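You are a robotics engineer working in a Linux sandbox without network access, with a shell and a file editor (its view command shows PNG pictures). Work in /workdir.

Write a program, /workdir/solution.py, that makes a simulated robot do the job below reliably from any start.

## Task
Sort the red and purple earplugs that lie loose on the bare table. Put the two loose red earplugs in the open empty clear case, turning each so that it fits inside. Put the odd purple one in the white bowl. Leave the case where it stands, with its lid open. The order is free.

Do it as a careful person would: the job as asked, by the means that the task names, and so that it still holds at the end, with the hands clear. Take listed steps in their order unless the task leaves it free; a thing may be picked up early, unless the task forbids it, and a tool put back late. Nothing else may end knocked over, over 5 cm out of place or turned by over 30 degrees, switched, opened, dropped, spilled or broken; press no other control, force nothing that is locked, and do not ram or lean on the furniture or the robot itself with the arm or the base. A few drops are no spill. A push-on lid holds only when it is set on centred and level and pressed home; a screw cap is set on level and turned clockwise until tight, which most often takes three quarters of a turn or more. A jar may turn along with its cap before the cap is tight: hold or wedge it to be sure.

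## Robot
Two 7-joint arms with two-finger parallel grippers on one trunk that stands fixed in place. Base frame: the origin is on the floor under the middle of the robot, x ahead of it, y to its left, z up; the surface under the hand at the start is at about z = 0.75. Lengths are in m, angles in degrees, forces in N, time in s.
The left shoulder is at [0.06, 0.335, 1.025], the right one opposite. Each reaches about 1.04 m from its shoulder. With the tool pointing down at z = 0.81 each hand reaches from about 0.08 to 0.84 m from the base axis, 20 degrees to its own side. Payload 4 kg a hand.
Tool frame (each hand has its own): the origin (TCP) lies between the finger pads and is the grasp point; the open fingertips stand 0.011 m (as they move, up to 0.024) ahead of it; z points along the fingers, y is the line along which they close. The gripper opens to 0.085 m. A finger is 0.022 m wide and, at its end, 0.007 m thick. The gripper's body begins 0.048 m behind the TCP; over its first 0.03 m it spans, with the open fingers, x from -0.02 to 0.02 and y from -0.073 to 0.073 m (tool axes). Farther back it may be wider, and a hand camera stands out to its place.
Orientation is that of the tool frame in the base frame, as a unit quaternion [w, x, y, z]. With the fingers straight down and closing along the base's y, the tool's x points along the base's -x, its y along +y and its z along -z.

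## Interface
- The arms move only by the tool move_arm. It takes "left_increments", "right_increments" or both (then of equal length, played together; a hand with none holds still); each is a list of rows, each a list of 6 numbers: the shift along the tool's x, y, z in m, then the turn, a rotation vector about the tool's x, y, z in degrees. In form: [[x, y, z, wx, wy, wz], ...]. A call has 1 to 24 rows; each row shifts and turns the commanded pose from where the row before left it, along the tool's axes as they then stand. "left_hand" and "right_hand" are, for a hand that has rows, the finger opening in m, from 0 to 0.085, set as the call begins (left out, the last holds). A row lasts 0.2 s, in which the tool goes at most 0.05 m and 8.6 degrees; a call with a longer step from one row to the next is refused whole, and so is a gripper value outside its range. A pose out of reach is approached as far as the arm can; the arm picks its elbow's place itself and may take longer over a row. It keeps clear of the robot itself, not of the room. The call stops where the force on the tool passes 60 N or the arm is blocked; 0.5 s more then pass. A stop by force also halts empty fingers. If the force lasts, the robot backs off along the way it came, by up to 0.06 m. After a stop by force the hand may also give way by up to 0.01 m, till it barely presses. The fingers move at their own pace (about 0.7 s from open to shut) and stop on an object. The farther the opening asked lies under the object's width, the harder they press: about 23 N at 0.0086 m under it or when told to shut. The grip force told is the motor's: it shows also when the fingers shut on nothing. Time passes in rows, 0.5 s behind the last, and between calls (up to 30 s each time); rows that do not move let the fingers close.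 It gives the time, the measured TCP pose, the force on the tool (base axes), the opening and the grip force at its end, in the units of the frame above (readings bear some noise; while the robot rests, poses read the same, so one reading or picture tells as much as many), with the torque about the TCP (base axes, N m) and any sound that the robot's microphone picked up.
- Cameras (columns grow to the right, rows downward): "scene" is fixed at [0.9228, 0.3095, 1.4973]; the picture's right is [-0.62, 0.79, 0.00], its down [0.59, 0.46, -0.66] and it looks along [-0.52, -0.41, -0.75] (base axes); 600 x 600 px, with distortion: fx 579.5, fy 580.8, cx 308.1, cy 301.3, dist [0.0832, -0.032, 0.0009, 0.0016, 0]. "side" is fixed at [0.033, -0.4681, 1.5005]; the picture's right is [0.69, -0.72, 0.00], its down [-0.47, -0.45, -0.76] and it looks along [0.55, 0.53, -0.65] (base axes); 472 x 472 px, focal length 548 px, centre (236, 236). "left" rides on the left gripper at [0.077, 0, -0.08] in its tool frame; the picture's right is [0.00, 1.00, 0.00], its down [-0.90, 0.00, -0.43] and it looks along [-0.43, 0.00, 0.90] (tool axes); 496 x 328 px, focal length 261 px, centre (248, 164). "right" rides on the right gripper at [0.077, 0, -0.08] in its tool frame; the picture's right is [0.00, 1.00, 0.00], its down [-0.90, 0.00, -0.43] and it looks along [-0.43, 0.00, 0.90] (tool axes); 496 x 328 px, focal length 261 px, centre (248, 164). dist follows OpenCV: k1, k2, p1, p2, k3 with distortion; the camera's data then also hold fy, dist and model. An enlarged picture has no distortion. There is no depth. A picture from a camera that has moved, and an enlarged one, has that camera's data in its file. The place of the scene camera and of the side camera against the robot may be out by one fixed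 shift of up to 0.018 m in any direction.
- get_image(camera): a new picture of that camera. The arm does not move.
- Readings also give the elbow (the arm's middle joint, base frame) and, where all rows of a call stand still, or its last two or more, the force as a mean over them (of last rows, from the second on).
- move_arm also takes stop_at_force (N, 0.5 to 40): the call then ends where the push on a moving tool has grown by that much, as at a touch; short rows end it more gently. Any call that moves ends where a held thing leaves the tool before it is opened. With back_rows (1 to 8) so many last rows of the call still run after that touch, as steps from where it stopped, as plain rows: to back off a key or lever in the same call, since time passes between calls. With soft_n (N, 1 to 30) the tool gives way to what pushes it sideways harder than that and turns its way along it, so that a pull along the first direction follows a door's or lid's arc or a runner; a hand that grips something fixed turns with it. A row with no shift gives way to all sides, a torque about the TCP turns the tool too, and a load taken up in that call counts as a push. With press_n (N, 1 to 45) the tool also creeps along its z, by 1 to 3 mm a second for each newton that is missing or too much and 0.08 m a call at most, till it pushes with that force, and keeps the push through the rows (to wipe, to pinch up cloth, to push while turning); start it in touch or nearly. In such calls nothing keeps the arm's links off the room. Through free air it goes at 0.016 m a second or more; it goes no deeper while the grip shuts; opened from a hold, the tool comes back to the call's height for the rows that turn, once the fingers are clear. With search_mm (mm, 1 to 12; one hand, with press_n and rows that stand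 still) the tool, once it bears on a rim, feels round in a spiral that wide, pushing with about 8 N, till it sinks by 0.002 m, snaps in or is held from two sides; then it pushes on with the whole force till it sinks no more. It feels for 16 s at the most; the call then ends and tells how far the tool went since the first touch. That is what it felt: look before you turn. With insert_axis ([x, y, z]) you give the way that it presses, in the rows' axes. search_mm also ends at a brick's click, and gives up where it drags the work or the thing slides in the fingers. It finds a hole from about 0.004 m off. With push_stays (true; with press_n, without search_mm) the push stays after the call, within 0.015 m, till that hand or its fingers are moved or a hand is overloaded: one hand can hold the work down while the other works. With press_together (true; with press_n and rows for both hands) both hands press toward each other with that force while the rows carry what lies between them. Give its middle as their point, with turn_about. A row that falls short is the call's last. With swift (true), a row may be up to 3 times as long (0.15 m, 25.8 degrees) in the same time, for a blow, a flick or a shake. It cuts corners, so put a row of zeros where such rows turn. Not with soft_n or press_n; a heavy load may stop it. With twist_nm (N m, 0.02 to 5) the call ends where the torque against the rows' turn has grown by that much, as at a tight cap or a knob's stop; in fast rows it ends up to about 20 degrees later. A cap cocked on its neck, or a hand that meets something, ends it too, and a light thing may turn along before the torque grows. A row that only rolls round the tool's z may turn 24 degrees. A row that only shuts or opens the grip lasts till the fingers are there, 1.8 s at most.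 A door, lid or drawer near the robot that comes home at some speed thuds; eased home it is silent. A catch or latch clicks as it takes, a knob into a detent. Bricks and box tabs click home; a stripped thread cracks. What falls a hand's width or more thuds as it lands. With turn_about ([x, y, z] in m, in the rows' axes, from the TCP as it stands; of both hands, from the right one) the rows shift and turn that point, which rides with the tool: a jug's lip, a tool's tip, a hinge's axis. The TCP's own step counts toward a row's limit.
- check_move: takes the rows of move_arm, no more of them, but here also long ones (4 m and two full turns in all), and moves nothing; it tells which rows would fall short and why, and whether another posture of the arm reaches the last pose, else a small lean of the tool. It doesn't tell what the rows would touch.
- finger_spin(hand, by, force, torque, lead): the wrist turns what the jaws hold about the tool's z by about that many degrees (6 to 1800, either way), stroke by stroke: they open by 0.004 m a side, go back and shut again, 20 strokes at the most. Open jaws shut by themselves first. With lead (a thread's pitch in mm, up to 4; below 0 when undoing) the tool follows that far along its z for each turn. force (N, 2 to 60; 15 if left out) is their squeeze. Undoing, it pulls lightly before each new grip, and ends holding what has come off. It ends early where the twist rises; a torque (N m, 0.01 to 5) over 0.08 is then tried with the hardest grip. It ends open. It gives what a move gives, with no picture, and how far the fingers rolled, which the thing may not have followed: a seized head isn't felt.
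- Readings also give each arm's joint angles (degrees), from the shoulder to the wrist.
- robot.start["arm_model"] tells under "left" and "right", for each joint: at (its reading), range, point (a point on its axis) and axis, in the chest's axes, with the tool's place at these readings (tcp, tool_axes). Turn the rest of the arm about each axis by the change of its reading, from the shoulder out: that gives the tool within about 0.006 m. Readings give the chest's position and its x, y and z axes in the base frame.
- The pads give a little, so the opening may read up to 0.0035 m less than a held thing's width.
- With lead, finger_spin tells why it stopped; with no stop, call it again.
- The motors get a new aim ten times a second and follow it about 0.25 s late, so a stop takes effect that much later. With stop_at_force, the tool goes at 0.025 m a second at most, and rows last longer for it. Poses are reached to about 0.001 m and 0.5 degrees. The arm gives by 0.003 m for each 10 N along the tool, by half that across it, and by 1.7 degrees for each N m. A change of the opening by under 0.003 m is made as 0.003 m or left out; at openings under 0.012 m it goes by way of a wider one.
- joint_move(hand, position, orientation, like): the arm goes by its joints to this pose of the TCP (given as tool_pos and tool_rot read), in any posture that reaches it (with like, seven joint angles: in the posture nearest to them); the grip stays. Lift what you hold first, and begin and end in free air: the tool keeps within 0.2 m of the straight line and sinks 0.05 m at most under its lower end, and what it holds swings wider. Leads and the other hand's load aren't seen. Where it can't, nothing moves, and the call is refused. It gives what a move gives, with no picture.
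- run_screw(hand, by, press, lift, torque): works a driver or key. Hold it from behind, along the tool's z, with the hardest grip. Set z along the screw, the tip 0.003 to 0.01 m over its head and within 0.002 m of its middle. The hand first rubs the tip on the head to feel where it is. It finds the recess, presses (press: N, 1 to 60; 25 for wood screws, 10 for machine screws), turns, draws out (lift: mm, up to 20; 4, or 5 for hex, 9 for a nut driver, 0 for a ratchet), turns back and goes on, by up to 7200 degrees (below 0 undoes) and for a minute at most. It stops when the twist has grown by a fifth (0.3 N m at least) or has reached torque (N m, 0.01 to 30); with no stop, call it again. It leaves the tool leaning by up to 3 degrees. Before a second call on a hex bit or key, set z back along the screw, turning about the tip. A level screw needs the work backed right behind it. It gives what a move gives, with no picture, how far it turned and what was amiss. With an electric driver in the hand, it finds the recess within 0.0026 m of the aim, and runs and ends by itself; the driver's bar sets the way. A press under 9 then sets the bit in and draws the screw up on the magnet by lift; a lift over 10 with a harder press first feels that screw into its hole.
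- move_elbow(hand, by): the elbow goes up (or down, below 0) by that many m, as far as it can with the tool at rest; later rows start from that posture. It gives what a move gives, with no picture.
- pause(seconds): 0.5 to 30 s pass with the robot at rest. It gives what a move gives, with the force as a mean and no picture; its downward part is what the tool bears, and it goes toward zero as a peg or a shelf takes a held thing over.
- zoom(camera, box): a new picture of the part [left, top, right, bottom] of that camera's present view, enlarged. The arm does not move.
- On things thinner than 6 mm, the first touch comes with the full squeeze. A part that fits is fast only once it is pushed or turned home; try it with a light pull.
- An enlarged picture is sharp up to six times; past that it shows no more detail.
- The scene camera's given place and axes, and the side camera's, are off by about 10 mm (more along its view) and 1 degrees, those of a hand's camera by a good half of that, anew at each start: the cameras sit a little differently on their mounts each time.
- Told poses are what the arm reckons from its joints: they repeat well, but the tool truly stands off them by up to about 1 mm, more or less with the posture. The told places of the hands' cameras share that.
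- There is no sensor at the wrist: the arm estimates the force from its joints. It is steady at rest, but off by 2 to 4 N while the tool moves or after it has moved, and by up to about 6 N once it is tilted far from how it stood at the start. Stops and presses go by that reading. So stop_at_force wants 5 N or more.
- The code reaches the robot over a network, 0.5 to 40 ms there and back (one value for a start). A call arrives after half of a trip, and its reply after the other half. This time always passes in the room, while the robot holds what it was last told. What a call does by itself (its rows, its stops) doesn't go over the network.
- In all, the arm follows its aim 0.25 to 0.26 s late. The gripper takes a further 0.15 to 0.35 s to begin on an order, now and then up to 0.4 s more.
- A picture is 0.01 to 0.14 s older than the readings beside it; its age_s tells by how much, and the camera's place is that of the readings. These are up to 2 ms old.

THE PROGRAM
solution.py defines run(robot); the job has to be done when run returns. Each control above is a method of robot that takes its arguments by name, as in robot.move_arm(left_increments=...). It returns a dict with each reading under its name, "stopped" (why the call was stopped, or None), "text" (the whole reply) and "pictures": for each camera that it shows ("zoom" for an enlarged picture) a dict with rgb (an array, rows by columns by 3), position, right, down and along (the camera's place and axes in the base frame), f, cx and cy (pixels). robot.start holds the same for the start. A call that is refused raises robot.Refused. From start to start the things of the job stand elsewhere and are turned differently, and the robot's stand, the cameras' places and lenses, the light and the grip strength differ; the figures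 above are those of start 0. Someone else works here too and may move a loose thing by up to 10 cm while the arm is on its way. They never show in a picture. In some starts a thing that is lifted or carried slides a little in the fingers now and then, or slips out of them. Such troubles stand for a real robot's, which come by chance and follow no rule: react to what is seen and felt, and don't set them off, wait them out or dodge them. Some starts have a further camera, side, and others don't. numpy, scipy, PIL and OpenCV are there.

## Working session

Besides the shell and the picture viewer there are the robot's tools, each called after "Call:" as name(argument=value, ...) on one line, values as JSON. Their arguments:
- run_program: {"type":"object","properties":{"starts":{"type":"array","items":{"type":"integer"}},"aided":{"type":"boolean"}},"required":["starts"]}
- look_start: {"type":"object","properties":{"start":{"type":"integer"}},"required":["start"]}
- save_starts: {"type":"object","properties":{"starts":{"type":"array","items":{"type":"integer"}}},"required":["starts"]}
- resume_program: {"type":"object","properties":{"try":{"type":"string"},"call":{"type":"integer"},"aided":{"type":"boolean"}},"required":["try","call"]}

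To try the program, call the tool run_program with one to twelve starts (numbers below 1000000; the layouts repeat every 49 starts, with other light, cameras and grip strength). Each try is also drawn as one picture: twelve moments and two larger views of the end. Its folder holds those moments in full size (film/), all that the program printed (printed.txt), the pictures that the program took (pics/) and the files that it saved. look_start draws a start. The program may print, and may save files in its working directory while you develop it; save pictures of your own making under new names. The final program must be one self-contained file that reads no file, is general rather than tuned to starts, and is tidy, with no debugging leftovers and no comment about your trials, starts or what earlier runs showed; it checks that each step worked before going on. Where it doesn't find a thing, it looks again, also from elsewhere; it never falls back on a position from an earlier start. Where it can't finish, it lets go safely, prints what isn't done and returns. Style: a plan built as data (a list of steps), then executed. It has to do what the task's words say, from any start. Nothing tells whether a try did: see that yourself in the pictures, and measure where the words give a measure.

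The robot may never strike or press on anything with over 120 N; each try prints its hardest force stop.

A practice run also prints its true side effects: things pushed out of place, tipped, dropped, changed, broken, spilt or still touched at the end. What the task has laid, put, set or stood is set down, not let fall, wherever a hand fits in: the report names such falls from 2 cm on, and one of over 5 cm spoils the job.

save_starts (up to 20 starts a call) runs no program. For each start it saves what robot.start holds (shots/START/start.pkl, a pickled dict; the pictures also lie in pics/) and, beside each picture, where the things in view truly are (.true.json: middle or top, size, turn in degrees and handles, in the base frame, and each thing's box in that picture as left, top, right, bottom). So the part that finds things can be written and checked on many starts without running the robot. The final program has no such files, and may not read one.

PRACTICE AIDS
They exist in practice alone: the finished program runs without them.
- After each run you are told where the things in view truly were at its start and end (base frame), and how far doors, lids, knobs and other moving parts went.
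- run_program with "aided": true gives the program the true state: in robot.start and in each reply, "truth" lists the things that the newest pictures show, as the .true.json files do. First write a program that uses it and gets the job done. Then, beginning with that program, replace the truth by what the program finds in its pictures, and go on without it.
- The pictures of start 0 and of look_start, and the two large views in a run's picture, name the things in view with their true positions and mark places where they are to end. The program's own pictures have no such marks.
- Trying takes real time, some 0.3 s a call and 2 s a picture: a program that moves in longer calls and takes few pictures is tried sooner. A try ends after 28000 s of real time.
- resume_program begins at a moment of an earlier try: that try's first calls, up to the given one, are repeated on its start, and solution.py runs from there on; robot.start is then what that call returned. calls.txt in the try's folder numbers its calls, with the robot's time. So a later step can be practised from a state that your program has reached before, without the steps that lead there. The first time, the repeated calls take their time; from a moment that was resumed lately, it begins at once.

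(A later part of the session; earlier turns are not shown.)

View /workdir/dev/scene0.png

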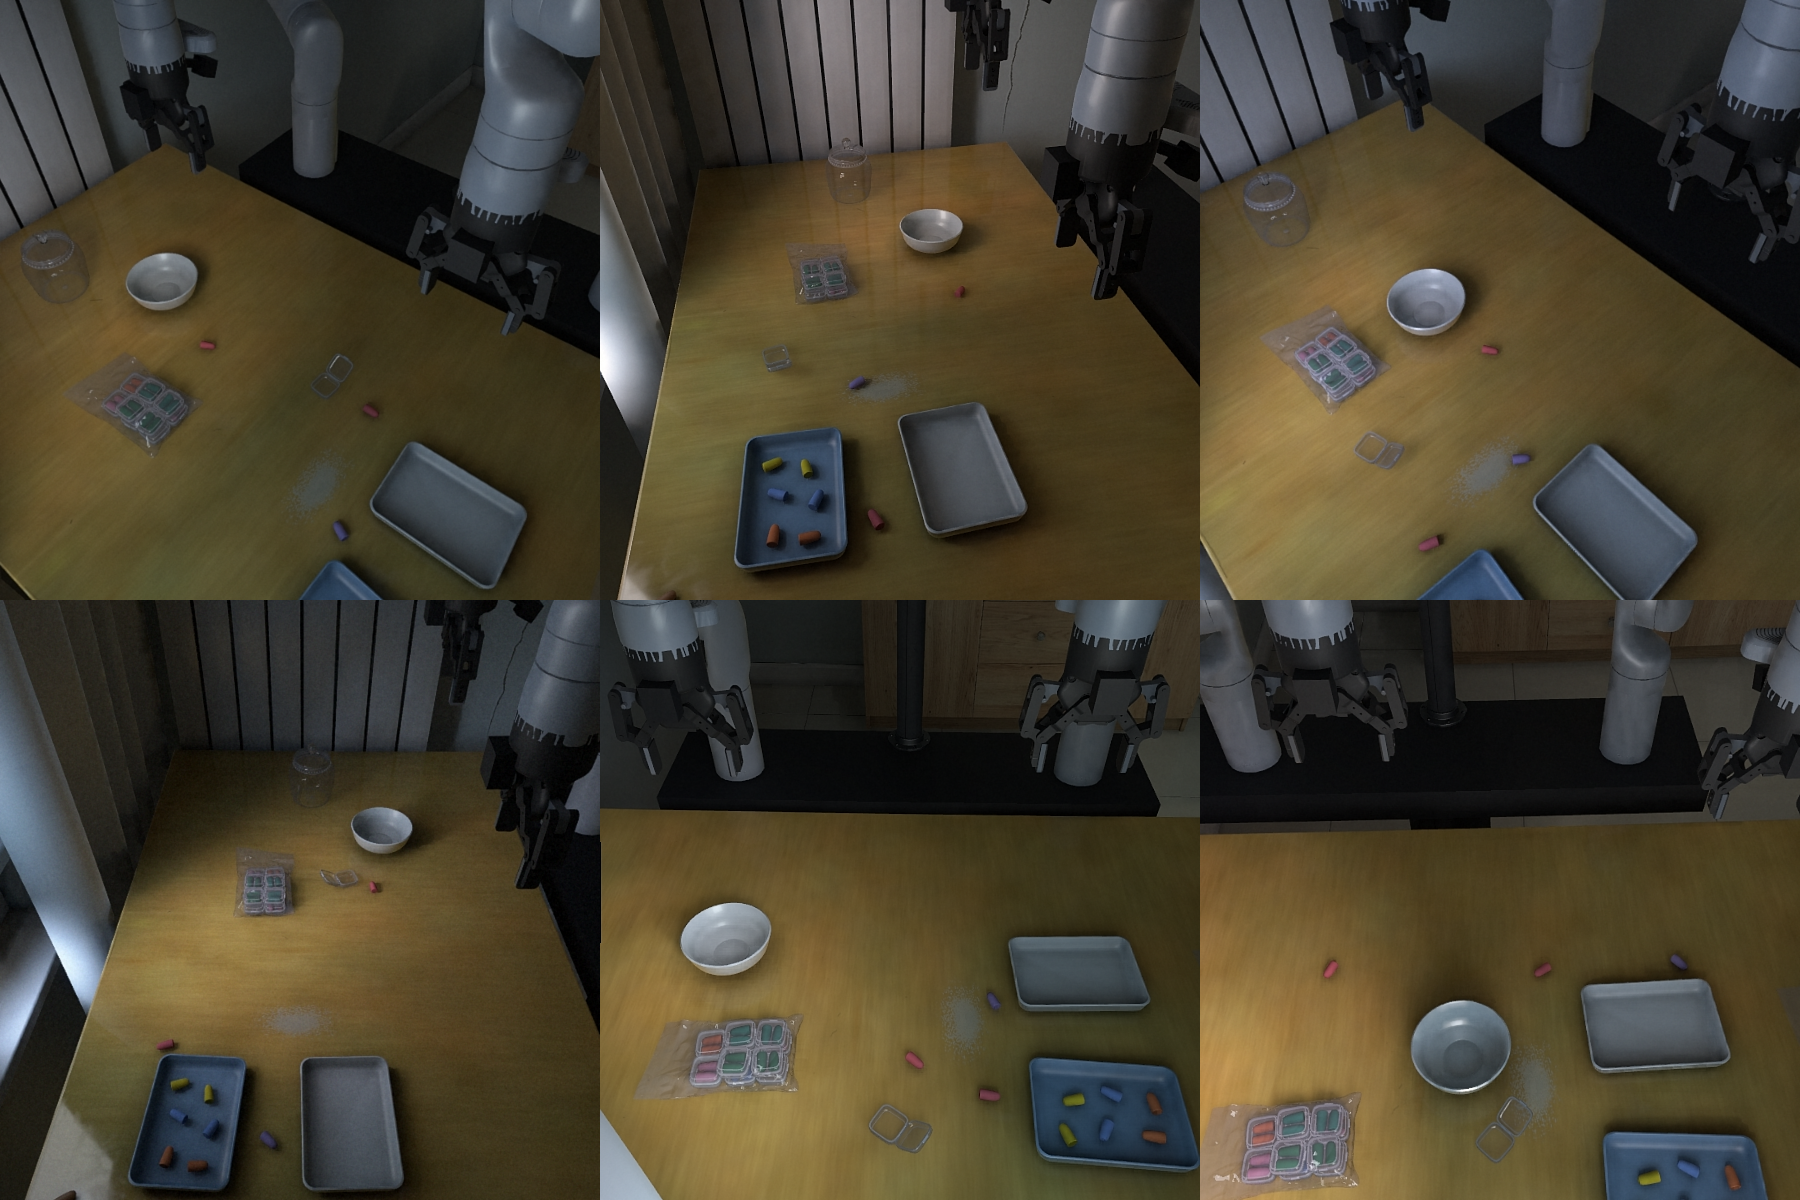

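View /workdir/dev/scene1.png

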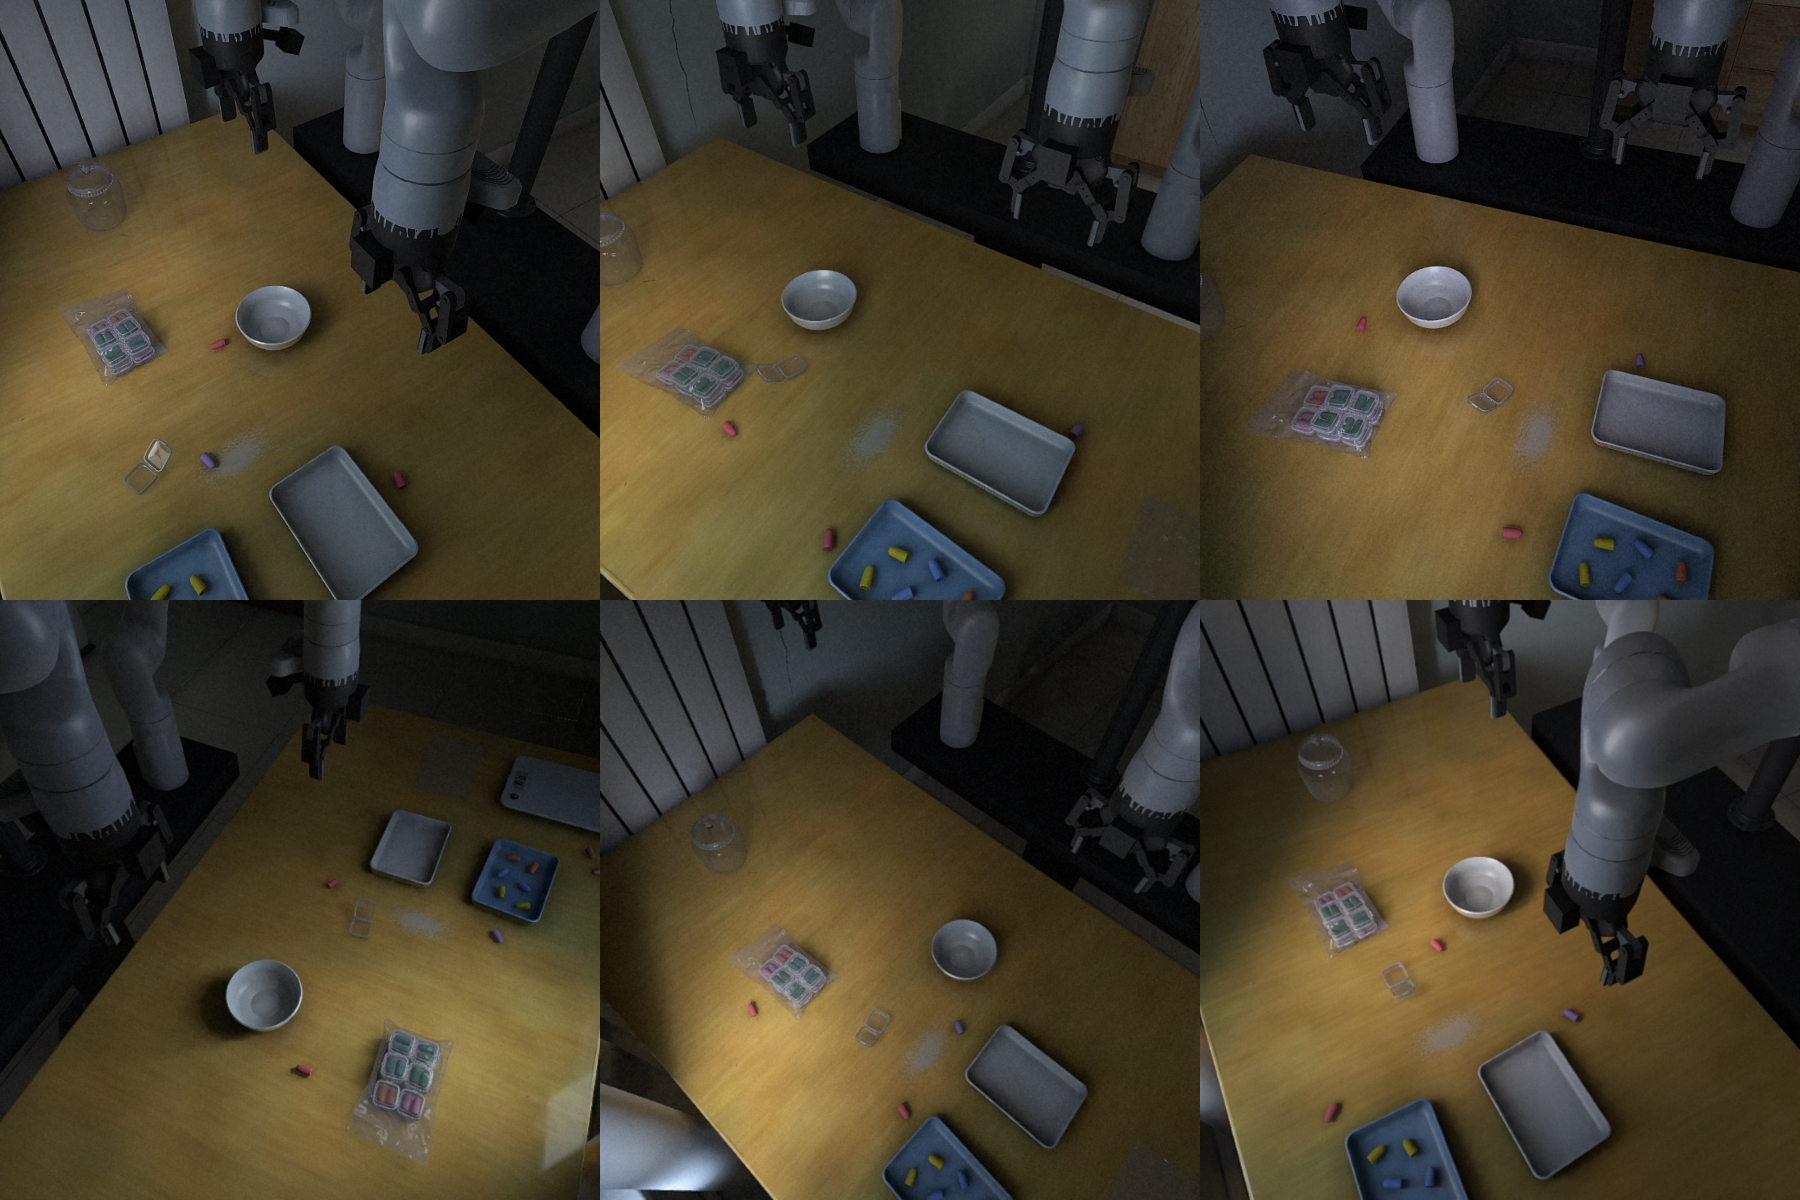

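View /workdir/dev/scene3.png

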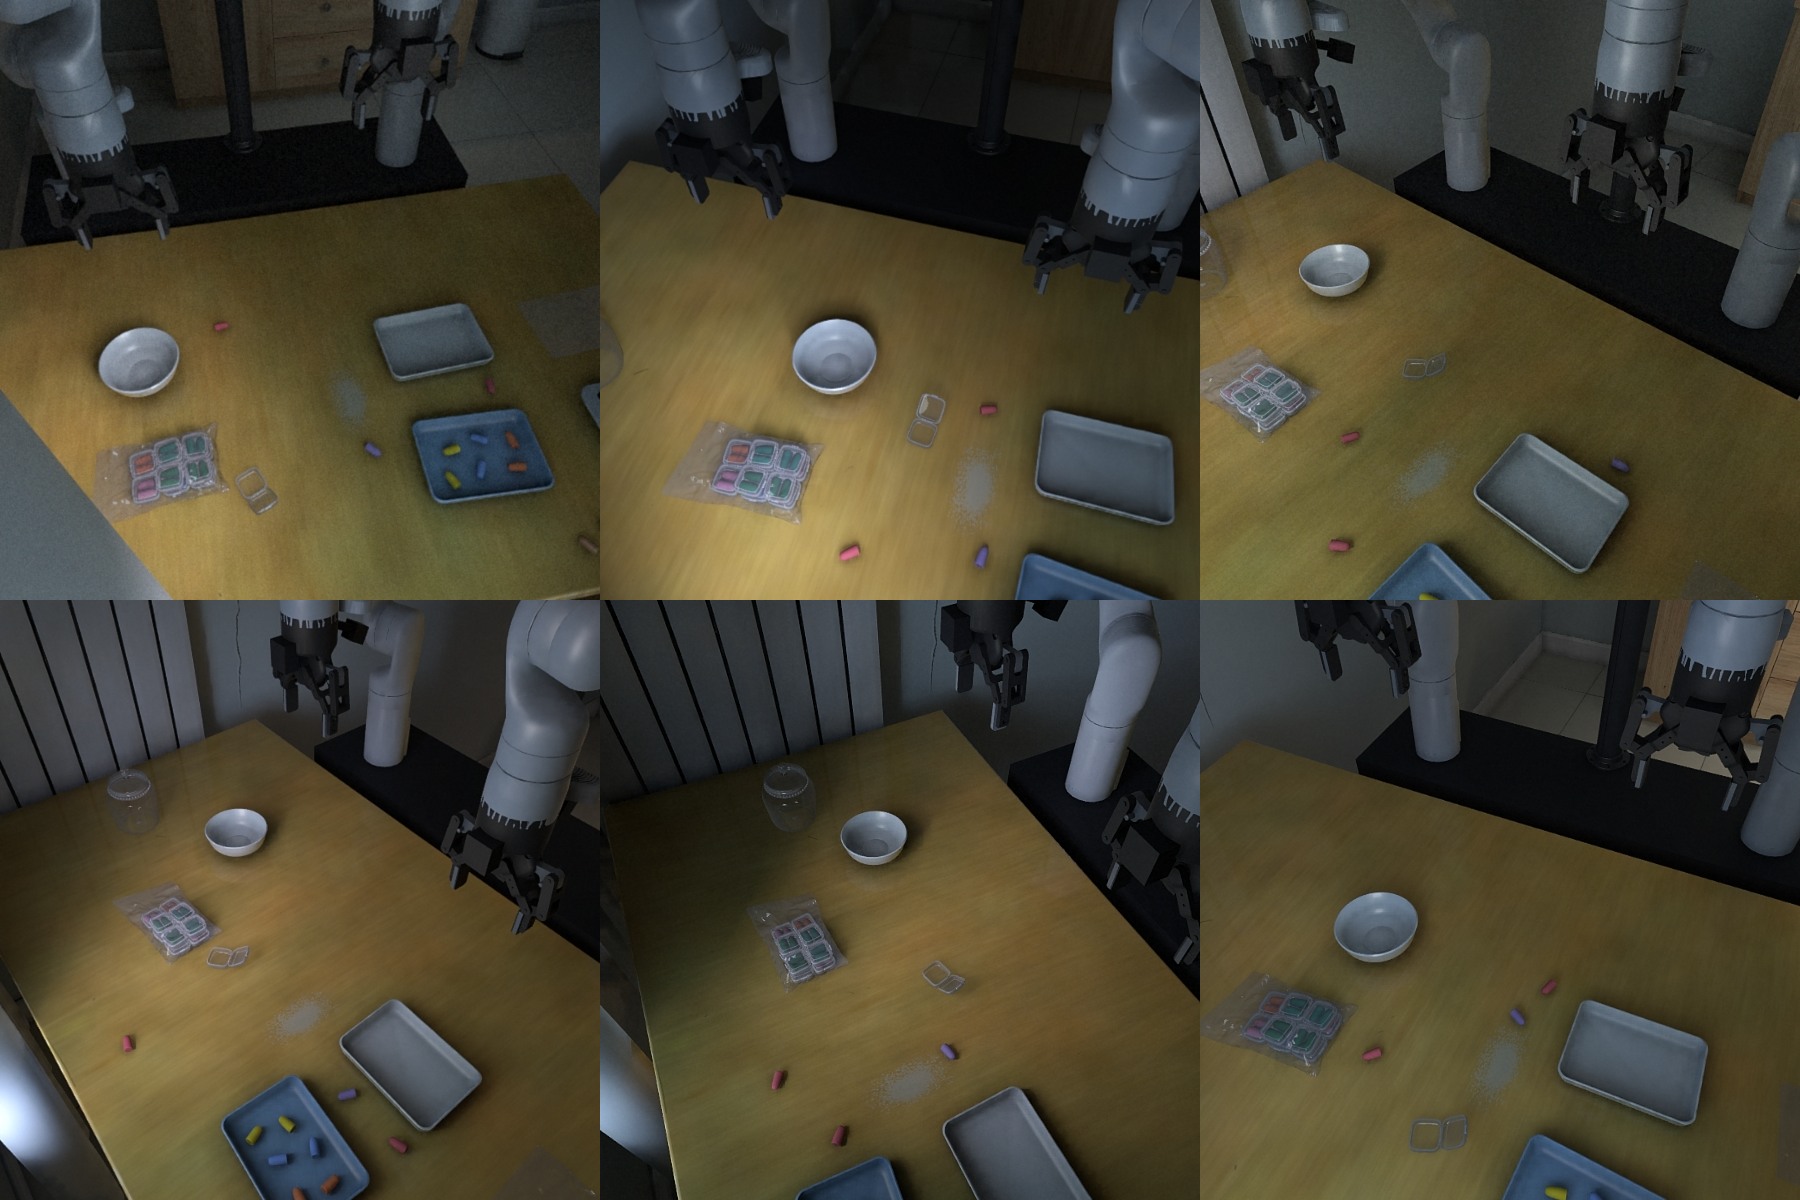

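```bash
cd /workdir; cat > dev/m2.py <<'E'
import pickle,sys,numpy as np,cv2
def load(s): return pickle.load(open(f'shots/{s}/start.pkl','rb'))
rows=[]
for s in range(0,8,2):
    rows.append(np.hstack([load(k)['pictures'][c]['rgb'] for k in (s,s+1) for c in ('right','left')]))
cv2.imwrite('dev/hands.png',np.vstack(rows)[...,::-1])
for s in range(30):
    st=load(s); print(s,{c:(p['rgb'].shape,p['f'],int(p['rgb'].mean())) for c,p in st['pictures'].items()})
E
python3 dev/m2.py
```

```text
0 {'scene': ((600, 600, 3), 579.5, 54), 'right': ((328, 496, 3), 260.7, 65), 'left': ((328, 496, 3), 260.7, 64), 'side': ((472, 472, 3), 548.3, 61)}
1 {'scene': ((600, 600, 3), 581.5, 60), 'right': ((328, 496, 3), 260.7, 68), 'left': ((328, 496, 3), 260.7, 59), 'side': ((472, 472, 3), 485.7, 64)}
2 {'scene': ((600, 600, 3), 604.4, 67), 'right': ((328, 496, 3), 260.7, 59), 'left': ((328, 496, 3), 260.7, 62), 'side': ((472, 472, 3), 612.9, 55)}
3 {'scene': ((600, 600, 3), 579.8, 58), 'right': ((328, 496, 3), 260.7, 65), 'left': ((328, 496, 3), 260.7, 75), 'side': ((472, 472, 3), 475.0, 56)}
4 {'scene': ((600, 600, 3), 637.0, 61), 'right': ((328, 496, 3), 260.7, 50), 'left': ((328, 496, 3), 260.7, 63), 'side': ((472, 472, 3), 538.1, 57)}
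5 {'scene': ((600, 600, 3), 696.9, 62), 'right': ((328, 496, 3), 260.7, 65), 'left': ((328, 496, 3), 260.7, 58), 'side': ((472, 472, 3), 494.5, 65)}
6 {'scene': ((600, 600, 3), 579.5, 61), 'right': ((328, 496, 3), 260.7, 55), 'left': ((328, 496, 3), 260.7, 64), 'side': ((472, 472, 3), 608.9, 67)}
7 {'scene': ((600, 600, 3), 591.5, 58), 'right': ((328, 496, 3), 260.7, 56), 'left': ((328, 496, 3), 260.7, 69), 'side': ((472, 472, 3), 535.0, 60)}
8 {'scene': ((600, 600, 3), 583.8, 53), 'right': ((328, 496, 3), 260.7, 69), 'left': ((328, 496, 3), 260.7, 53), 'side': ((472, 472, 3), 648.4, 59)}
9 {'scene': ((600, 600, 3), 545.4, 50), 'right': ((328, 496, 3), 260.7, 69), 'left': ((328, 496, 3), 260.7, 68), 'side': ((472, 472, 3), 447.0, 59)}
10 {'scene': ((600, 600, 3), 513.7, 56), 'right': ((328, 496, 3), 260.7, 63), 'left': ((328, 496, 3), 260.7, 61), 'side': ((472, 472, 3), 648.4, 50)}
11 {'scene': ((600, 600, 3), 588.0, 62), 'right': ((328, 496, 3), 260.7, 60), 'left': ((328, 496, 3), 260.7, 57), 'side': ((472, 472, 3), 538.7, 53)}
12 {'scene': ((600, 600, 3), 616.8, 62), 'right': ((328, 496, 3), 260.7, 51), 'left': ((328, 496, 3), 260.7, 65), 'side': ((472, 472, 3), 553.5, 65)}
13 {'scene': ((600, 600, 3), 618.5, 57), 'right': ((328, 496, 3), 260.7, 57), 'left': ((328, 496, 3), 260.7, 60), 'side': ((472, 472, 3), 610.6, 65)}
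14 {'scene': ((600, 600, 3), 610.6, 63), 'right': ((328, 496, 3), 260.7, 66), 'left': ((328, 496, 3), 260.7, 62), 'side': ((472, 472, 3), 518.2, 61)}
15 {'scene': ((600, 600, 3), 702.3, 59), 'right': ((328, 496, 3), 260.7, 55), 'left': ((328, 496, 3), 260.7, 59), 'side': ((472, 472, 3), 531.1, 62)}
16 {'scene': ((600, 600, 3), 644.9, 65), 'right': ((328, 496, 3), 260.7, 59), 'left': ((328, 496, 3), 260.7, 69), 'side': ((472, 472, 3), 548.3, 64)}
17 {'scene': ((600, 600, 3), 578.0, 64), 'right': ((328, 496, 3), 260.7, 60), 'left': ((328, 496, 3), 260.7, 64), 'side': ((472, 472, 3), 485.6, 60)}
18 {'scene': ((600, 600, 3), 572.1, 61), 'right': ((328, 496, 3), 260.7, 58), 'left': ((328, 496, 3), 260.7, 61), 'side': ((472, 472, 3), 452.8, 65)}
19 {'scene': ((600, 600, 3), 617.4, 66), 'right': ((328, 496, 3), 260.7, 64), 'left': ((328, 496, 3), 260.7, 59), 'side': ((472, 472, 3), 514.2, 55)}
20 {'scene': ((600, 600, 3), 601.7, 62), 'right': ((328, 496, 3), 260.7, 60), 'left': ((328, 496, 3), 260.7, 62), 'side': ((472, 472, 3), 648.4, 57)}
21 {'scene': ((600, 600, 3), 589.7, 68), 'right': ((328, 496, 3), 260.7, 46), 'left': ((328, 496, 3), 260.7, 66), 'side': ((472, 472, 3), 648.4, 60)}
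22 {'scene': ((600, 600, 3), 575.5, 57), 'right': ((328, 496, 3), 260.7, 69), 'left': ((328, 496, 3), 260.7, 57), 'side': ((472, 472, 3), 499.1, 56)}
23 {'scene': ((600, 600, 3), 595.5, 59), 'right': ((328, 496, 3), 260.7, 53), 'left': ((328, 496, 3), 260.7, 56), 'side': ((472, 472, 3), 537.3, 64)}
24 {'scene': ((600, 600, 3), 808.0, 65), 'right': ((328, 496, 3), 260.7, 54), 'left': ((328, 496, 3), 260.7, 55), 'side': ((472, 472, 3), 447.6, 57)}
25 {'scene': ((600, 600, 3), 669.5, 54), 'right': ((328, 496, 3), 260.7, 54), 'left': ((328, 496, 3), 260.7, 52), 'side': ((472, 472, 3), 551.4, 68)}
26 {'scene': ((600, 600, 3), 543.8, 64), 'right': ((328, 496, 3), 260.7, 62), 'left': ((328, 496, 3), 260.7, 58), 'side': ((472, 472, 3), 567.0, 58)}
27 {'scene': ((600, 600, 3), 763.5, 51), 'right': ((328, 496, 3), 260.7, 57), 'left': ((328, 496, 3), 260.7, 59), 'side': ((472, 472, 3), 438.2, 60)}
28 {'scene': ((600, 600, 3), 682.0, 59), 'right': ((328, 496, 3), 260.7, 63), 'left': ((328, 496, 3), 260.7, 59), 'side': ((472, 472, 3), 505.6, 59)}
29 {'scene': ((600, 600, 3), 588.9, 63), 'right': ((328, 496, 3), 260.7, 53), 'left': ((328, 496, 3), 260.7, 65), 'side': ((472, 472, 3), 456.4, 55)}
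```

View /workdir/dev/hands.png

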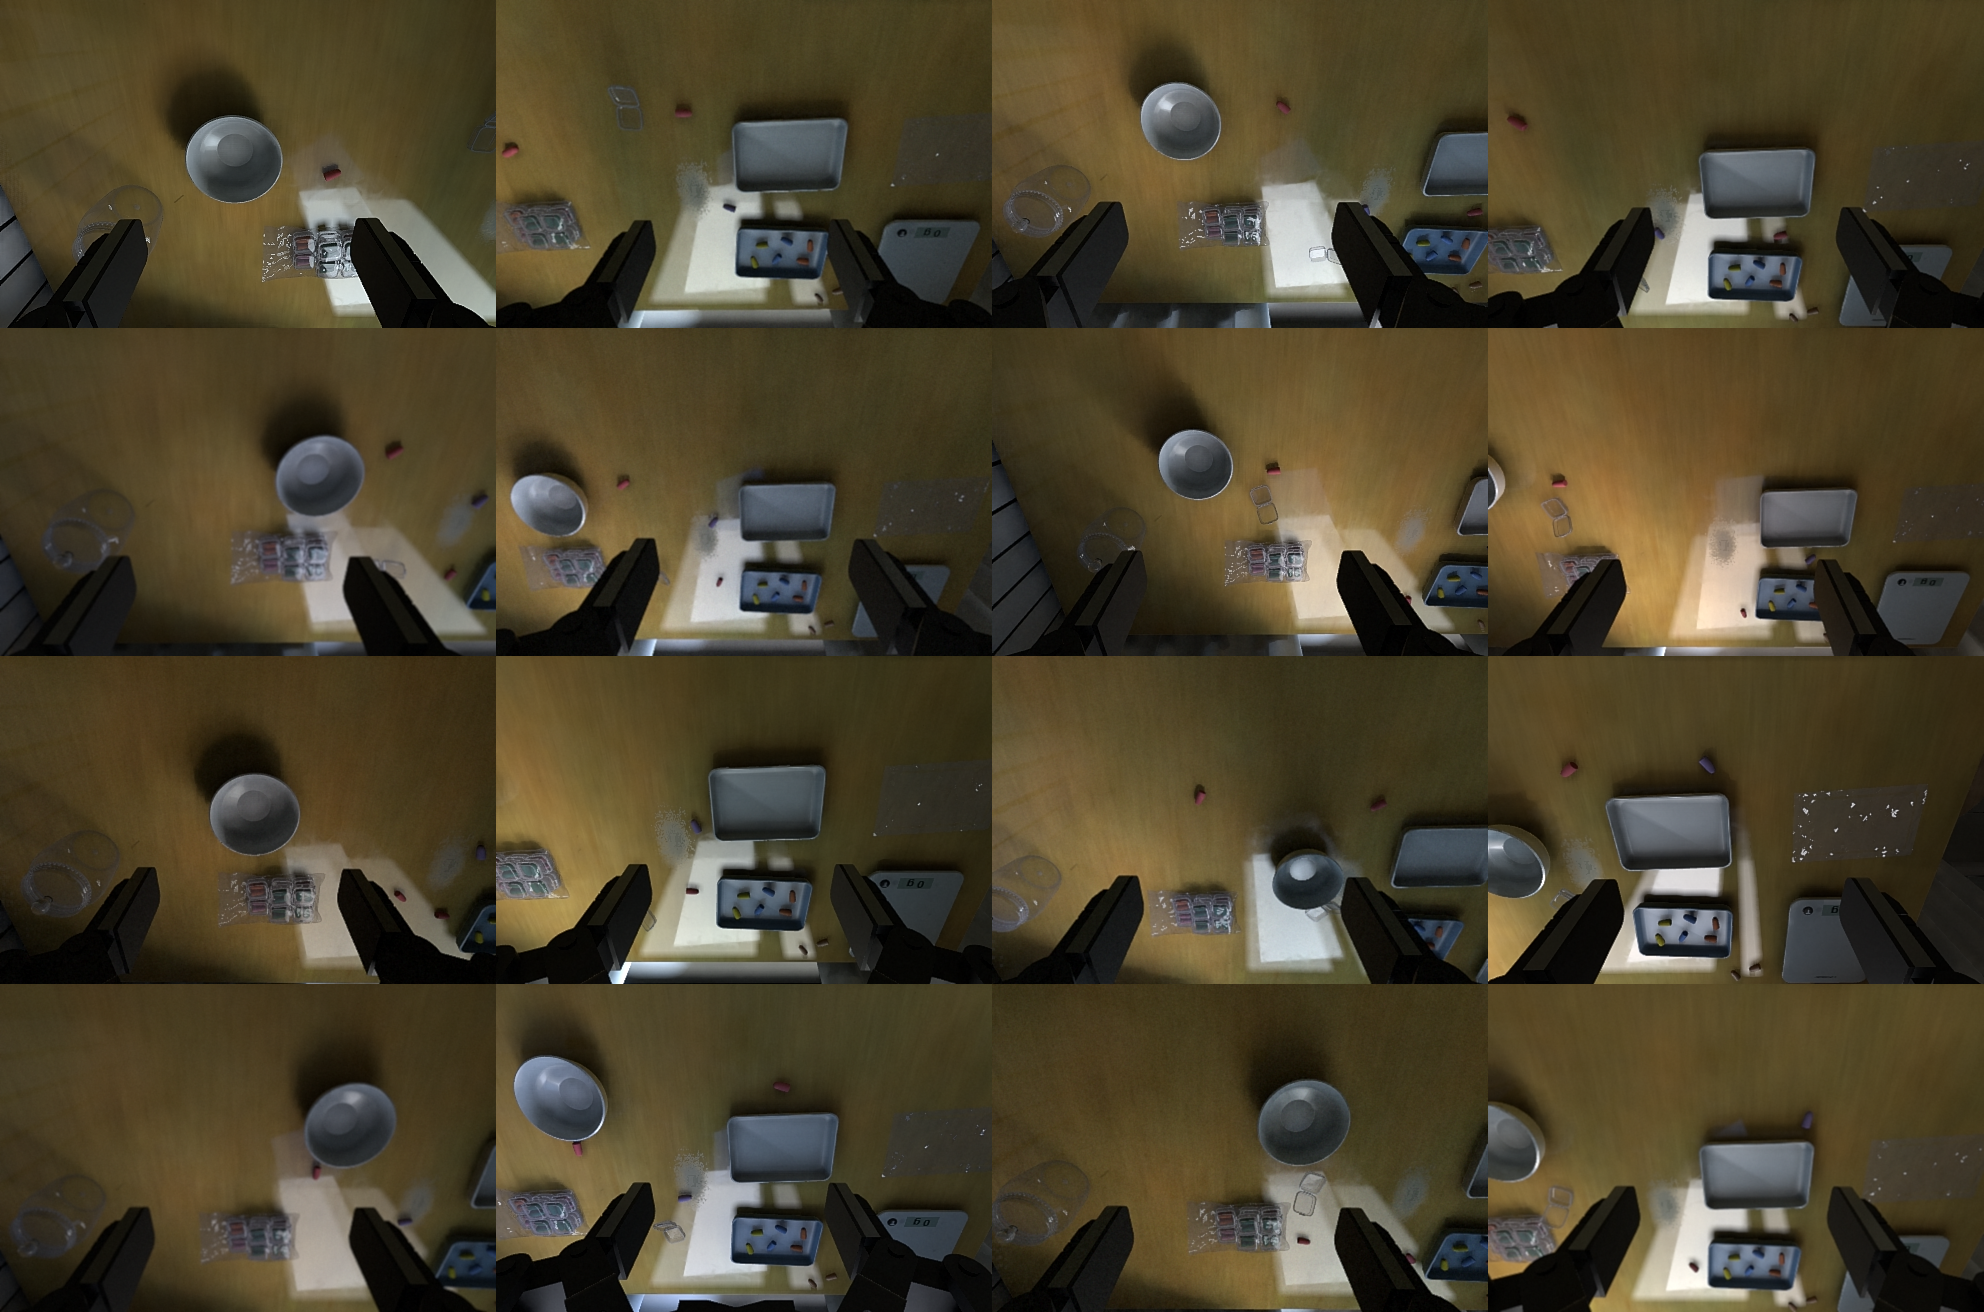

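```bash
cd /workdir; cat > dev/base.py <<'E'
import numpy as np, cv2, pickle, time
from scipy.spatial.transform import Rotation as Rot

def quat_R(q): return Rot.from_quat([q[1],q[2],q[3],q[0]]).as_matrix()
def down(yaw,tilt=0,az=0):
    "tool x (camera side) points along yaw; the fingers lean towards az by tilt"
    c,s=np.cos(np.radians(yaw)),np.sin(np.radians(yaw))
    R=np.array([[c,s,0],[s,-c,0],[0,0,-1.]])
    a=np.radians(az)
    return Rot.from_rotvec(np.radians(tilt)*np.array([np.sin(a),-np.cos(a),0])).as_matrix()@R
class Bot:
    def __init__(s,robot): s.r=robot; s.last=robot.start; s.log=[]
    def pose(s,h): return np.array(s.last[h+'_tool_pos']),quat_R(s.last[h+'_tool_rot'])
    def rows(s,h,p1,R1,step=0.04,ang=8,via=None):
        p0,R0=s.pose(h)
        rv=Rot.from_matrix(R0.T@R1).as_rotvec()
        if via is not None and np.sign(rv[2])!=via and np.linalg.norm(rv)>1.5:
            n=np.linalg.norm(rv); rv=rv/n*(n-2*np.pi)
        n=int(max(1,np.ceil(np.linalg.norm(p1-p0)/step),np.ceil(np.degrees(np.linalg.norm(rv))/ang)))
        out=[];R=R0
        for i in range(n):
            out.append([*(R.T@(p1-p0)/n),*np.degrees(rv/n)]); R=R@Rot.from_rotvec(rv/n).as_matrix()
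        return [[float(x) for x in r] for r in out]
    def move(s,h,p,R,grip=None,via=None,step=0.04,**kw):
        p=np.array(p,float)
        rows=s.rows(h,p,R,step=step,via=via)
        for i in range(0,len(rows),24):
            a={h+'_increments':rows[i:i+24]}
            if grip is not None:a[h+'_hand']=grip
            t=time.time()
            s.last=s.r.move_arm(**a,**kw)
        q,Q=s.pose(h)
        print('move',h,p.round(4),'err',((q-p)*1000).round(1),np.degrees(Rot.from_matrix(R.T@Q).magnitude()).round(2),s.last['stopped'],s.last[h+'_joint angles'],s.last[h+'_wrist_force'],s.last[h+'_gripper_width'],list(s.last.get('pictures',{})),round(time.time()-t,1))
        return s.last
def project(c,P):
    d=np.asarray(P,float)-c['position']
    z=d@c['along']
    return np.stack([c['cx']+c['f']*(d@c['right'])/z,c['cy']+c['f']*(d@c['down'])/z],-1)
E
cat dev/base.py > solution.py; cat >> solution.py <<'E'
def run(robot):
    b=Bot(robot)
    T=robot.start['truth']
    print(type(T))
    case=[t for t in T if t['name']=='spare case'][0]; c=np.array(case['centre'])
    h='left'
    out=[]
    def snap(P,size=82):
        r=robot.get_image(camera=h); cam=r['pictures'][h]
        u=project(cam,P)
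        z=robot.zoom(camera=h,box=[int(u[0]-size/2),int(u[1]-size/2),int(u[0]+size/2),int(u[1]+size/2)])
        zz=z['pictures']['zoom']; print({k:(v.shape if k=='rgb' else v) for k,v in zz.items()})
        out.append((r,z))
        return r,z
    r=b.move(h,c+[0,0,0.15],down(0),via=-1)
    print(r['text'])
    r,z=snap(c,120); print(r['text']); print(z['text']); print(r.keys())
    b.move(h,c+[0,0,0.06],down(0)); snap(c,150)
    b.move(h,c+[0,0,0.06],down(-90)); snap(c,150)
    b.move(h,c+[0,0,0.06],down(90),via=-1); snap(c,150)
    p=np.array([0.513,0.122,0.755])
    b.move(h,p+[0,0,0.05],down(90),grip=0.03); snap(p,82)
    b.move(h,p+[0,0,0.05],down(0),grip=0.011); snap(p,82)
    snap(p+[0,0,0.04],150)
    for cam in ('scene','side'):
        r=robot.get_image(camera=cam); u=project(r['pictures'][cam],p+[0,0,0.12])
        robot.zoom(camera=cam,box=[int(u[0]-100),int(u[1]-100),int(u[0]+100),int(u[1]+100)])
    pickle.dump(out,open('out.pkl','wb'))
E
```

```text
(no output)
```

Call:
run_program(starts=[0], aided=true)

```text
start 0: the program ran to its end; ended at 20 s after 24 calls; force stops 0; side effects: none; picture: runs/003_start0/film.png
truly, at the start (base frame, m): earplug middle [0.573, -0.156, 0.755], turned 115.0 degrees; spare case middle [0.52, 0.042, 0.755], turned 85.0 degrees; earplug middle [0.513, 0.122, 0.755], turned 89.0 degrees; earplug middle [0.682, 0.185, 0.755], turned -112.0 degrees; bowl middle [0.534, -0.295, 0.773], turned 109.0 degrees; jar lid middle [0.63, -0.45, 0.859], turned 180.0 degrees; sorting tray middle [0.58, 0.28, 0.761], turned -88.0 degrees; knobbed jar middle [0.63, -0.45, 0.8], turned 180.0 degrees; case lid middle [0.484, 0.045, 0.767], turned to 145.3 degrees (shut 0.0, open 170.0); case lid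 middle [0.695, -0.15, 0.784], turned to -0.0 degrees (shut 0.0, open 170.0); earplug middle [0.689, -0.152, 0.775], turned -79.0 degrees; case lid middle [0.697, -0.187, 0.766], turned to -0.0 degrees (shut 0.0, open 170.0); earplug middle [0.691, -0.189, 0.758], turned -80.0 degrees; earplug case middle [0.695, -0.15, 0.773], turned -172.0 degrees; earplug middle [0.702, -0.149, 0.775], turned 101.0 degrees; earplug case middle [0.697, -0.188, 0.756], turned -173.0 degrees
truly, at the end (base frame, m): earplug middle [0.573, -0.156, 0.755], turned 115.0 degrees; spare case middle [0.52, 0.042, 0.755], turned 85.0 degrees; earplug middle [0.513, 0.122, 0.755], turned 89.0 degrees; earplug middle [0.682, 0.185, 0.755], turned -112.0 degrees; bowl middle [0.534, -0.295, 0.773], turned 109.0 degrees; case lid middle [0.484, 0.045, 0.767], turned to 145.3 degrees (shut 0.0, open 170.0); sorting tray middle [0.58, 0.28, 0.761], turned -88.0 degrees; earplug middle [0.764, 0.245, 0.76]; jar lid middle [0.63, -0.45, 0.859], turned 180.0 degrees; earplug middle [0.693, -0.106, 0.775], turned -177.0 degrees; earplug middle [0.686, -0.111, 0.758], turned -81.0 degrees; case lid middle [0.694, -0.109, 0.766], turned to -0.0 degrees (shut 0.0, open 170.0); case lid middle [0.694, -0.113, 0.784], turned to -0.0 degrees (shut 0.0, open 170.0); earplug case middle [0.694, -0.11, 0.756], turned -174.0 degrees; earplug case middle [0.694, -0.113, 0.773], turned -90.0 degrees; earplug middle [0.7, -0.108, 0.758], turned 99.0 degrees
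truly, parts that move: case lid turns from 0 (shut) to 170 (open) degrees: 145.3 at the start, 145.3 to 145.3 on the way, 145.3 at the end; case lid turns from 0 (shut) to 170 (open) degrees: -0 at the start, -0 to -0 on the way, -0 at the end; case lid turns from 0 (shut) to 170 (open) degrees: -0 at the start, -0 to -0 on the way, -0 at the end; case lid turns from 0 (shut) to 170 (open) degrees: -0 at the start, -0 to -0 on the way, -0 at the end; case lid turns from 0 (shut) to 170 (open) degrees: -0 at the start, -0 to -0 on the way, -0 at the end
9015, -0.0019,  0.4326]), 'along': array([-4.326e-01, -4.000e-04, -9.015e-01]), 'f': 712.5, 'cx': 250.7, 'cy': 256.9, 'age_s': 0.042, 'rgb': (328, 496, 3)}
taken
2.73 times; it has an f, cx and cy of its own
dict_keys(['stopped', 'text', 'taken', 'truth', 'pictures'])
move left [0.52  0.042 0.815] err [ 0.1  0.  -0.3] 0.16 None [37.9, 45.2, 10.6, 84.2, -9.7, 51.5, -24.5] [-1.3, 1.3, 0.1] 0.0851 [] 1.0
{'position': array([0.5968, 0.0421, 0.8947]), 'right': array([ 0.0021, -1.    ,  0.0025]), 'down': array([-9.030e-01, -9.000e-04,  4.297e-01]), 'along': array([-0.4297, -0.0031, -0.903 ]), 'f': 570.0, 'cx': 250.2, 'cy': 131.2, 'age_s': 0.027, 'rgb': (328, 496, 3)}
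move left [0.52  0.042 0.815] err [0.1 0.1 0.5] 0.4 None [24.1, 45.9, -13.7, 83.8, 12.6, 51.4, 48.3] [0.4, -1.6, -0.2] 0.0851 [] 2.2
{'position': array([ 0.5199, -0.0352,  0.8959]), 'right': array([-1.    , -0.0035, -0.0054]), 'down': array([-0.0055,  0.9043,  0.4269]), 'along': array([ 0.0033,  0.427 , -0.9043]), 'f': 570.0, 'cx': 248.0, 'cy': 131.2, 'age_s': 0.019, 'rgb': (328, 496, 3)}
move left [0.52  0.042 0.815] err [-0.1 -0.2  0. ] 0.3 None [50.8, 48.4, 33.5, 84.4, -29.4, 56.4, -99.4] [0.8, -0.6, 0.3] 0.0851 [] 3.9
{'position': array([0.5207, 0.118 , 0.8953]), 'right': array([ 1.0e+00, -2.9e-03, -4.0e-04]), 'down': array([-0.0024, -0.9045,  0.4266]), 'along': array([-0.0016, -0.4266, -0.9045]), 'f': 570.0, 'cx': 250.2, 'cy': 133.4, 'age_s': 0.035, 'rgb': (328, 496, 3)}
move left [0.513 0.122 0.805] err [ 0.  -0.1  0.4] 0.34 None [44.4, 44.5, 32.4, 95.0, -29.8, 49.4, -89.8] [0.5, 0.0, -0.1] 0.0304 [] 1.1
{'position': array([0.5128, 0.1985, 0.8852]), 'right': array([ 1.    ,  0.0059, -0.0015]), 'down': array([ 0.006 , -0.9025,  0.4306]), 'along': array([ 0.0012, -0.4306, -0.9025]), 'f': 1042.7, 'cx': 248.0, 'cy': 76.0, 'age_s': 0.029, 'rgb': (328, 496, 3)}
move left [0.513 0.122 0.805] err [0.5 0.  0.4] 0.47 None [29.4, 41.6, 7.8, 94.3, -7.2, 44.7, -17.9] [0.6, -0.6, -1.0] 0.0112 [] 2.4
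{'position': array([0.5903, 0.1208, 0.8853]), 'right': array([-7.3e-03, -1.0e+00, -9.0e-04]), 'down': array([-0.9028,  0.0062,  0.43  ]), 'along': array([-0.43  ,  0.0039, -0.9028]), 'f': 1042.7, 'cx': 252.0, 'cy': 72.0, 'age_s': 0.032, 'rgb': (328, 496, 3)}
{'position': array([0.5902, 0.121 , 0.8852]), 'right': array([-6.4e-03, -1.0e+00, -8.0e-04]), 'down': array([-0.9027,  0.0054,  0.4302]), 'along': array([-0.4302,  0.0035, -0.9028]), 'f': 570.0, 'cx': 252.4, 'cy': 10.9, 'age_s': 0.022, 'rgb': (328, 496, 3)}
```

```bash
cd /workdir; ls runs/003_start0 runs/003_start0/*/; head -c 3500 runs/003_start0/printed.txt; cat runs/003_start0/calls.txt | cut -c1-150
```

```text
runs/003_start0:
calls.txt
film
film.png
out.pkl
pics
printed.txt
solution.py

runs/003_start0/film/:
00_0s.png
01_0s.png
02_5s.png
03_5s.png
04_5s.png
05_15s.png
06_15s.png
07_19s.png
08_19s.png
09_19s.png
10_20s.png
11_20s.png

runs/003_start0/pics/:
000_left.json
000_left.png
000_right.json
000_right.png
000_scene.json
000_scene.png
000_side.json
000_side.png
003_left.json
003_left.png
004_zoom.json
004_zoom.png
006_left.json
006_left.png
007_zoom.json
007_zoom.png
009_left.json
009_left.png
010_zoom.json
010_zoom.png
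013_left.json
013_left.png
014_zoom.json
014_zoom.png
016_left.json
016_left.png
017_zoom.json
017_zoom.png
019_left.json
019_left.png
020_zoom.json
020_zoom.png
021_left.json
021_left.png
022_zoom.json
022_zoom.png
023_scene.json
023_scene.png
024_zoom.json
024_zoom.png
025_side.json
025_side.png
026_zoom.json
026_zoom.png
<class 'list'>
move left [0.52  0.042 0.905] err [-0.5 -0.3  0.7] 0.28 None [37.7, 38.5, 10.2, 78.1, -7.0, 64.3, -26.6] [0.0, -0.1, 0.6] 0.0851 [] 3.9
time: 5.2
left_tool_pos: [0.5195, 0.0417, 0.9057]
left_tool_rot: [-0.001, 1.0, -0.001, -0.002]
left_wrist_force: [0.0, -0.1, 0.6]
left_torque: [0.02, 0.01, 0.0]
left_gripper_width: 0.0851
left_grip_force: 0.1
left_joint angles: [37.7, 38.5, 10.2, 78.1, -7.0, 64.3, -26.6]
left_elbow: [0.2709, 0.1739, 1.353]
right_tool_pos: [0.4677, -0.2775, 1.0127]
right_tool_rot: [0.001, 0.0, 1.0, 0.001]
right_wrist_force: [-1.2, -0.5, 0.3]
right_torque: [0.06, -0.15, 0.03]
right_gripper_width: 0.0851
right_grip_force: 0.1
right_joint angles: [-38.8, 34.6, -75.6, 92.6, 34.0, 79.5, 139.3]
right_elbow: [0.2359, -0.4841, 1.3752]
left joints allow a turn about the tool's z of: [250.0, -180.0]
chest position: [-0.0003, -0.0001, 1.0248]
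chest axes: [[1.0, 0.0, 0.0], [0.0, 1.0, 0.0], [0.0, 0.0, 1.0]]
{'position': array([0.5968, 0.0409, 0.9859]), 'right': array([ 1.8e-03, -1.0e+00, -5.0e-04]), 'down': array([-0.9015, -0.0019,  0.4326]), 'along': array([-4.326e-01, -4.000e-04, -9.015e-01]), 'f': 712.5, 'cx': 250.7, 'cy': 256.9, 'age_s': 0.042, 'rgb': (328, 496, 3)}
taken
2.73 times; it has an f, cx and cy of its own
dict_keys(['stopped', 'text', 'taken', 'truth', 'pictures'])
move left [0.52  0.042 0.815] err [ 0.1  0.  -0.3] 0.16 None [37.9, 45.2, 10.6, 84.2, -9.7, 51.5, -24.5] [-1.3, 1.3, 0.1] 0.0851 [] 1.0
{'position': array([0.5968, 0.0421, 0.8947]), 'right': array([ 0.0021, -1.    ,  0.0025]), 'down': array([-9.030e-01, -9.000e-04,  4.297e-01]), 'along': array([-0.4297, -0.0031, -0.903 ]), 'f': 570.0, 'cx': 250.2, 'cy': 131.2, 'age_s': 0.027, 'rgb': (328, 496, 3)}
move left [0.52  0.042 0.815] err [0.1 0.1 0.5] 0.4 None [24.1, 45.9, -13.7, 83.8, 12.6, 51.4, 48.3] [0.4, -1.6, -0.2] 0.0851 [] 2.2
{'position': array([ 0.5199, -0.0352,  0.8959]), 'right': array([-1.    , -0.0035, -0.0054]), 'down': array([-0.0055,  0.9043,  0.4269]), 'along': array([ 0.0033,  0.427 , -0.9043]), 'f': 570.0, 'cx': 248.0, 'cy': 131.2, 'age_s': 0.019, 'rgb': (328, 496, 3)}
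move left [0.52  0.042 0.815] err [-0.1 -0.2  0. ] 0.3 None [50.8, 48.4, 33.5, 84.4, -29.4, 56.4, -99.4] [0.8, -0.6, 0.3] 0.0851 [] 3.9
{'position': array([0.5207, 0.118 , 0.8953]), 'right': array([ 1.0e+00, -2.9e-03, -4.0e-04]), 'down': array([-0.0024, -0.9045,  0.4266]), 'along': array([-0.0016, -0.4266, -0.9045]), 'f': 570.0, 'cx': 250.2, 'cy': 133.4, 'age_s': 0.035, 'rgb': (328, 496, 3)}
move left [0.513 0.122 0.805] err [ 0.  -0.1  0.4] 0.34 None [44.4, 44.5, 32.4, 95.0, -29.8, 49.4, -89.8] [0.5, 0.0, -0.1] 0.0304 [] 1.1
{'position': array([0.5128, 0.1985, 0.8852]), 'right': array([ 1.    ,  0.0059, -0.0015]), 'down': array([ 0.006 , -0.9025,  0.4306]), 'along': array([ 0.0012, -0.4306, -0.9025]), 'f': 1042.7, 'cx': 248.0, 'cy': 76.0, 'age_s': 0.029, 'rgb': (328, 496, 3)}
move left [0.513 0.122 0.805] err [0.5 0.  0.4] 0.47 None [29.4, 41.6, 7.8, 94.3, -7.2, 44.7, -17.9] [0.6, -0.6, -1.0] 0.0112 [] 2.4
{'position': array([0.5903, 0.1208, 0.8853]), 'right': array([-7.3e-03, -1.0e+00, -9.0e-04]), 'down': array([-0.9028,  0.0062,  0.43  ]), 'along': array([-0.43  ,  0.0039, -0.9028]), 'f': 1042.7, 'cx': 252.0, 'cy': 72.0, 'age_s': 0.032, 'rgb': (328, 496, 3)}
{'position': array([0.5902, 0.121 , 0.8852]), 'right': array([-6.4e-03, -1.0e+00, -8.0e-04]), 'down': array([-0.9027,  0.0054,  0.4302]), 'along': array([-0.4302,  0.0035, -0.9028]), 'f': 570.0, 'cx': 252.4,1 5.2 s move_arm
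2 5.2 s get_image
3 5.3 s zoom
4 6.5 s move_arm
5 6.5 s get_image
6 6.5 s zoom
7 9.5 s move_arm
8 9.5 s get_image
9 9.6 s zoom
10 14.9 s move_arm
11 14.9 s get_image
12 14.9 s zoom
13 16.1 s move_arm
14 16.1 s get_image
15 16.2 s zoom
16 19.1 s move_arm
17 19.2 s get_image
18 19.2 s zoom
19 19.3 s get_image
20 19.3 s zoom
21 19.4 s get_image
22 19.4 s zoom
23 19.5 s get_image
24 19.5 s zoom
```

```bash
cd /workdir; cat > dev/tile.py <<'E'
import sys,cv2,numpy as np
def tile(ims,cols,w=None,h=None):
    h=h or max(i.shape[0] for i in ims); w=w or max(i.shape[1] for i in ims)
    out=[]
    for i in ims:
        s=min(w/i.shape[1],h/i.shape[0])
        if abs(s-1)>1e-6: i=cv2.resize(i,None,fx=s,fy=s,interpolation=cv2.INTER_AREA if s<1 else cv2.INTER_CUBIC)
        if i.ndim==2: i=cv2.cvtColor(i,cv2.COLOR_GRAY2BGR)
        c=np.zeros((h,w,3),np.uint8); c[:min(h,i.shape[0]),:min(w,i.shape[1])]=i[:h,:w]; out.append(c)
    while len(out)%cols: out.append(np.zeros((h,w,3),np.uint8))
    return np.vstack([np.hstack(out[k:k+cols]) for k in range(0,len(out),cols)])
def gam(i,g=0.7): return (255*(i/255.)**g).astype(np.uint8)
if __name__=='__main__':
    o,cols=sys.argv[1],int(sys.argv[2])
    cv2.imwrite(o,gam(tile([cv2.imread(f) for f in sys.argv[3:]],cols)))
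E
cd runs/003_start0/pics; python3 ../../../dev/tile.py /workdir/dev/a.png 3 004_zoom.png 007_zoom.png 010_zoom.png 014_zoom.png 017_zoom.png 020_zoom.png 022_zoom.png 016_left.png 019_left.png;  python3 ../../../dev/tile.py /workdir/dev/b.png 2 024_zoom.png 026_zoom.png
```

```text
(no output)
```

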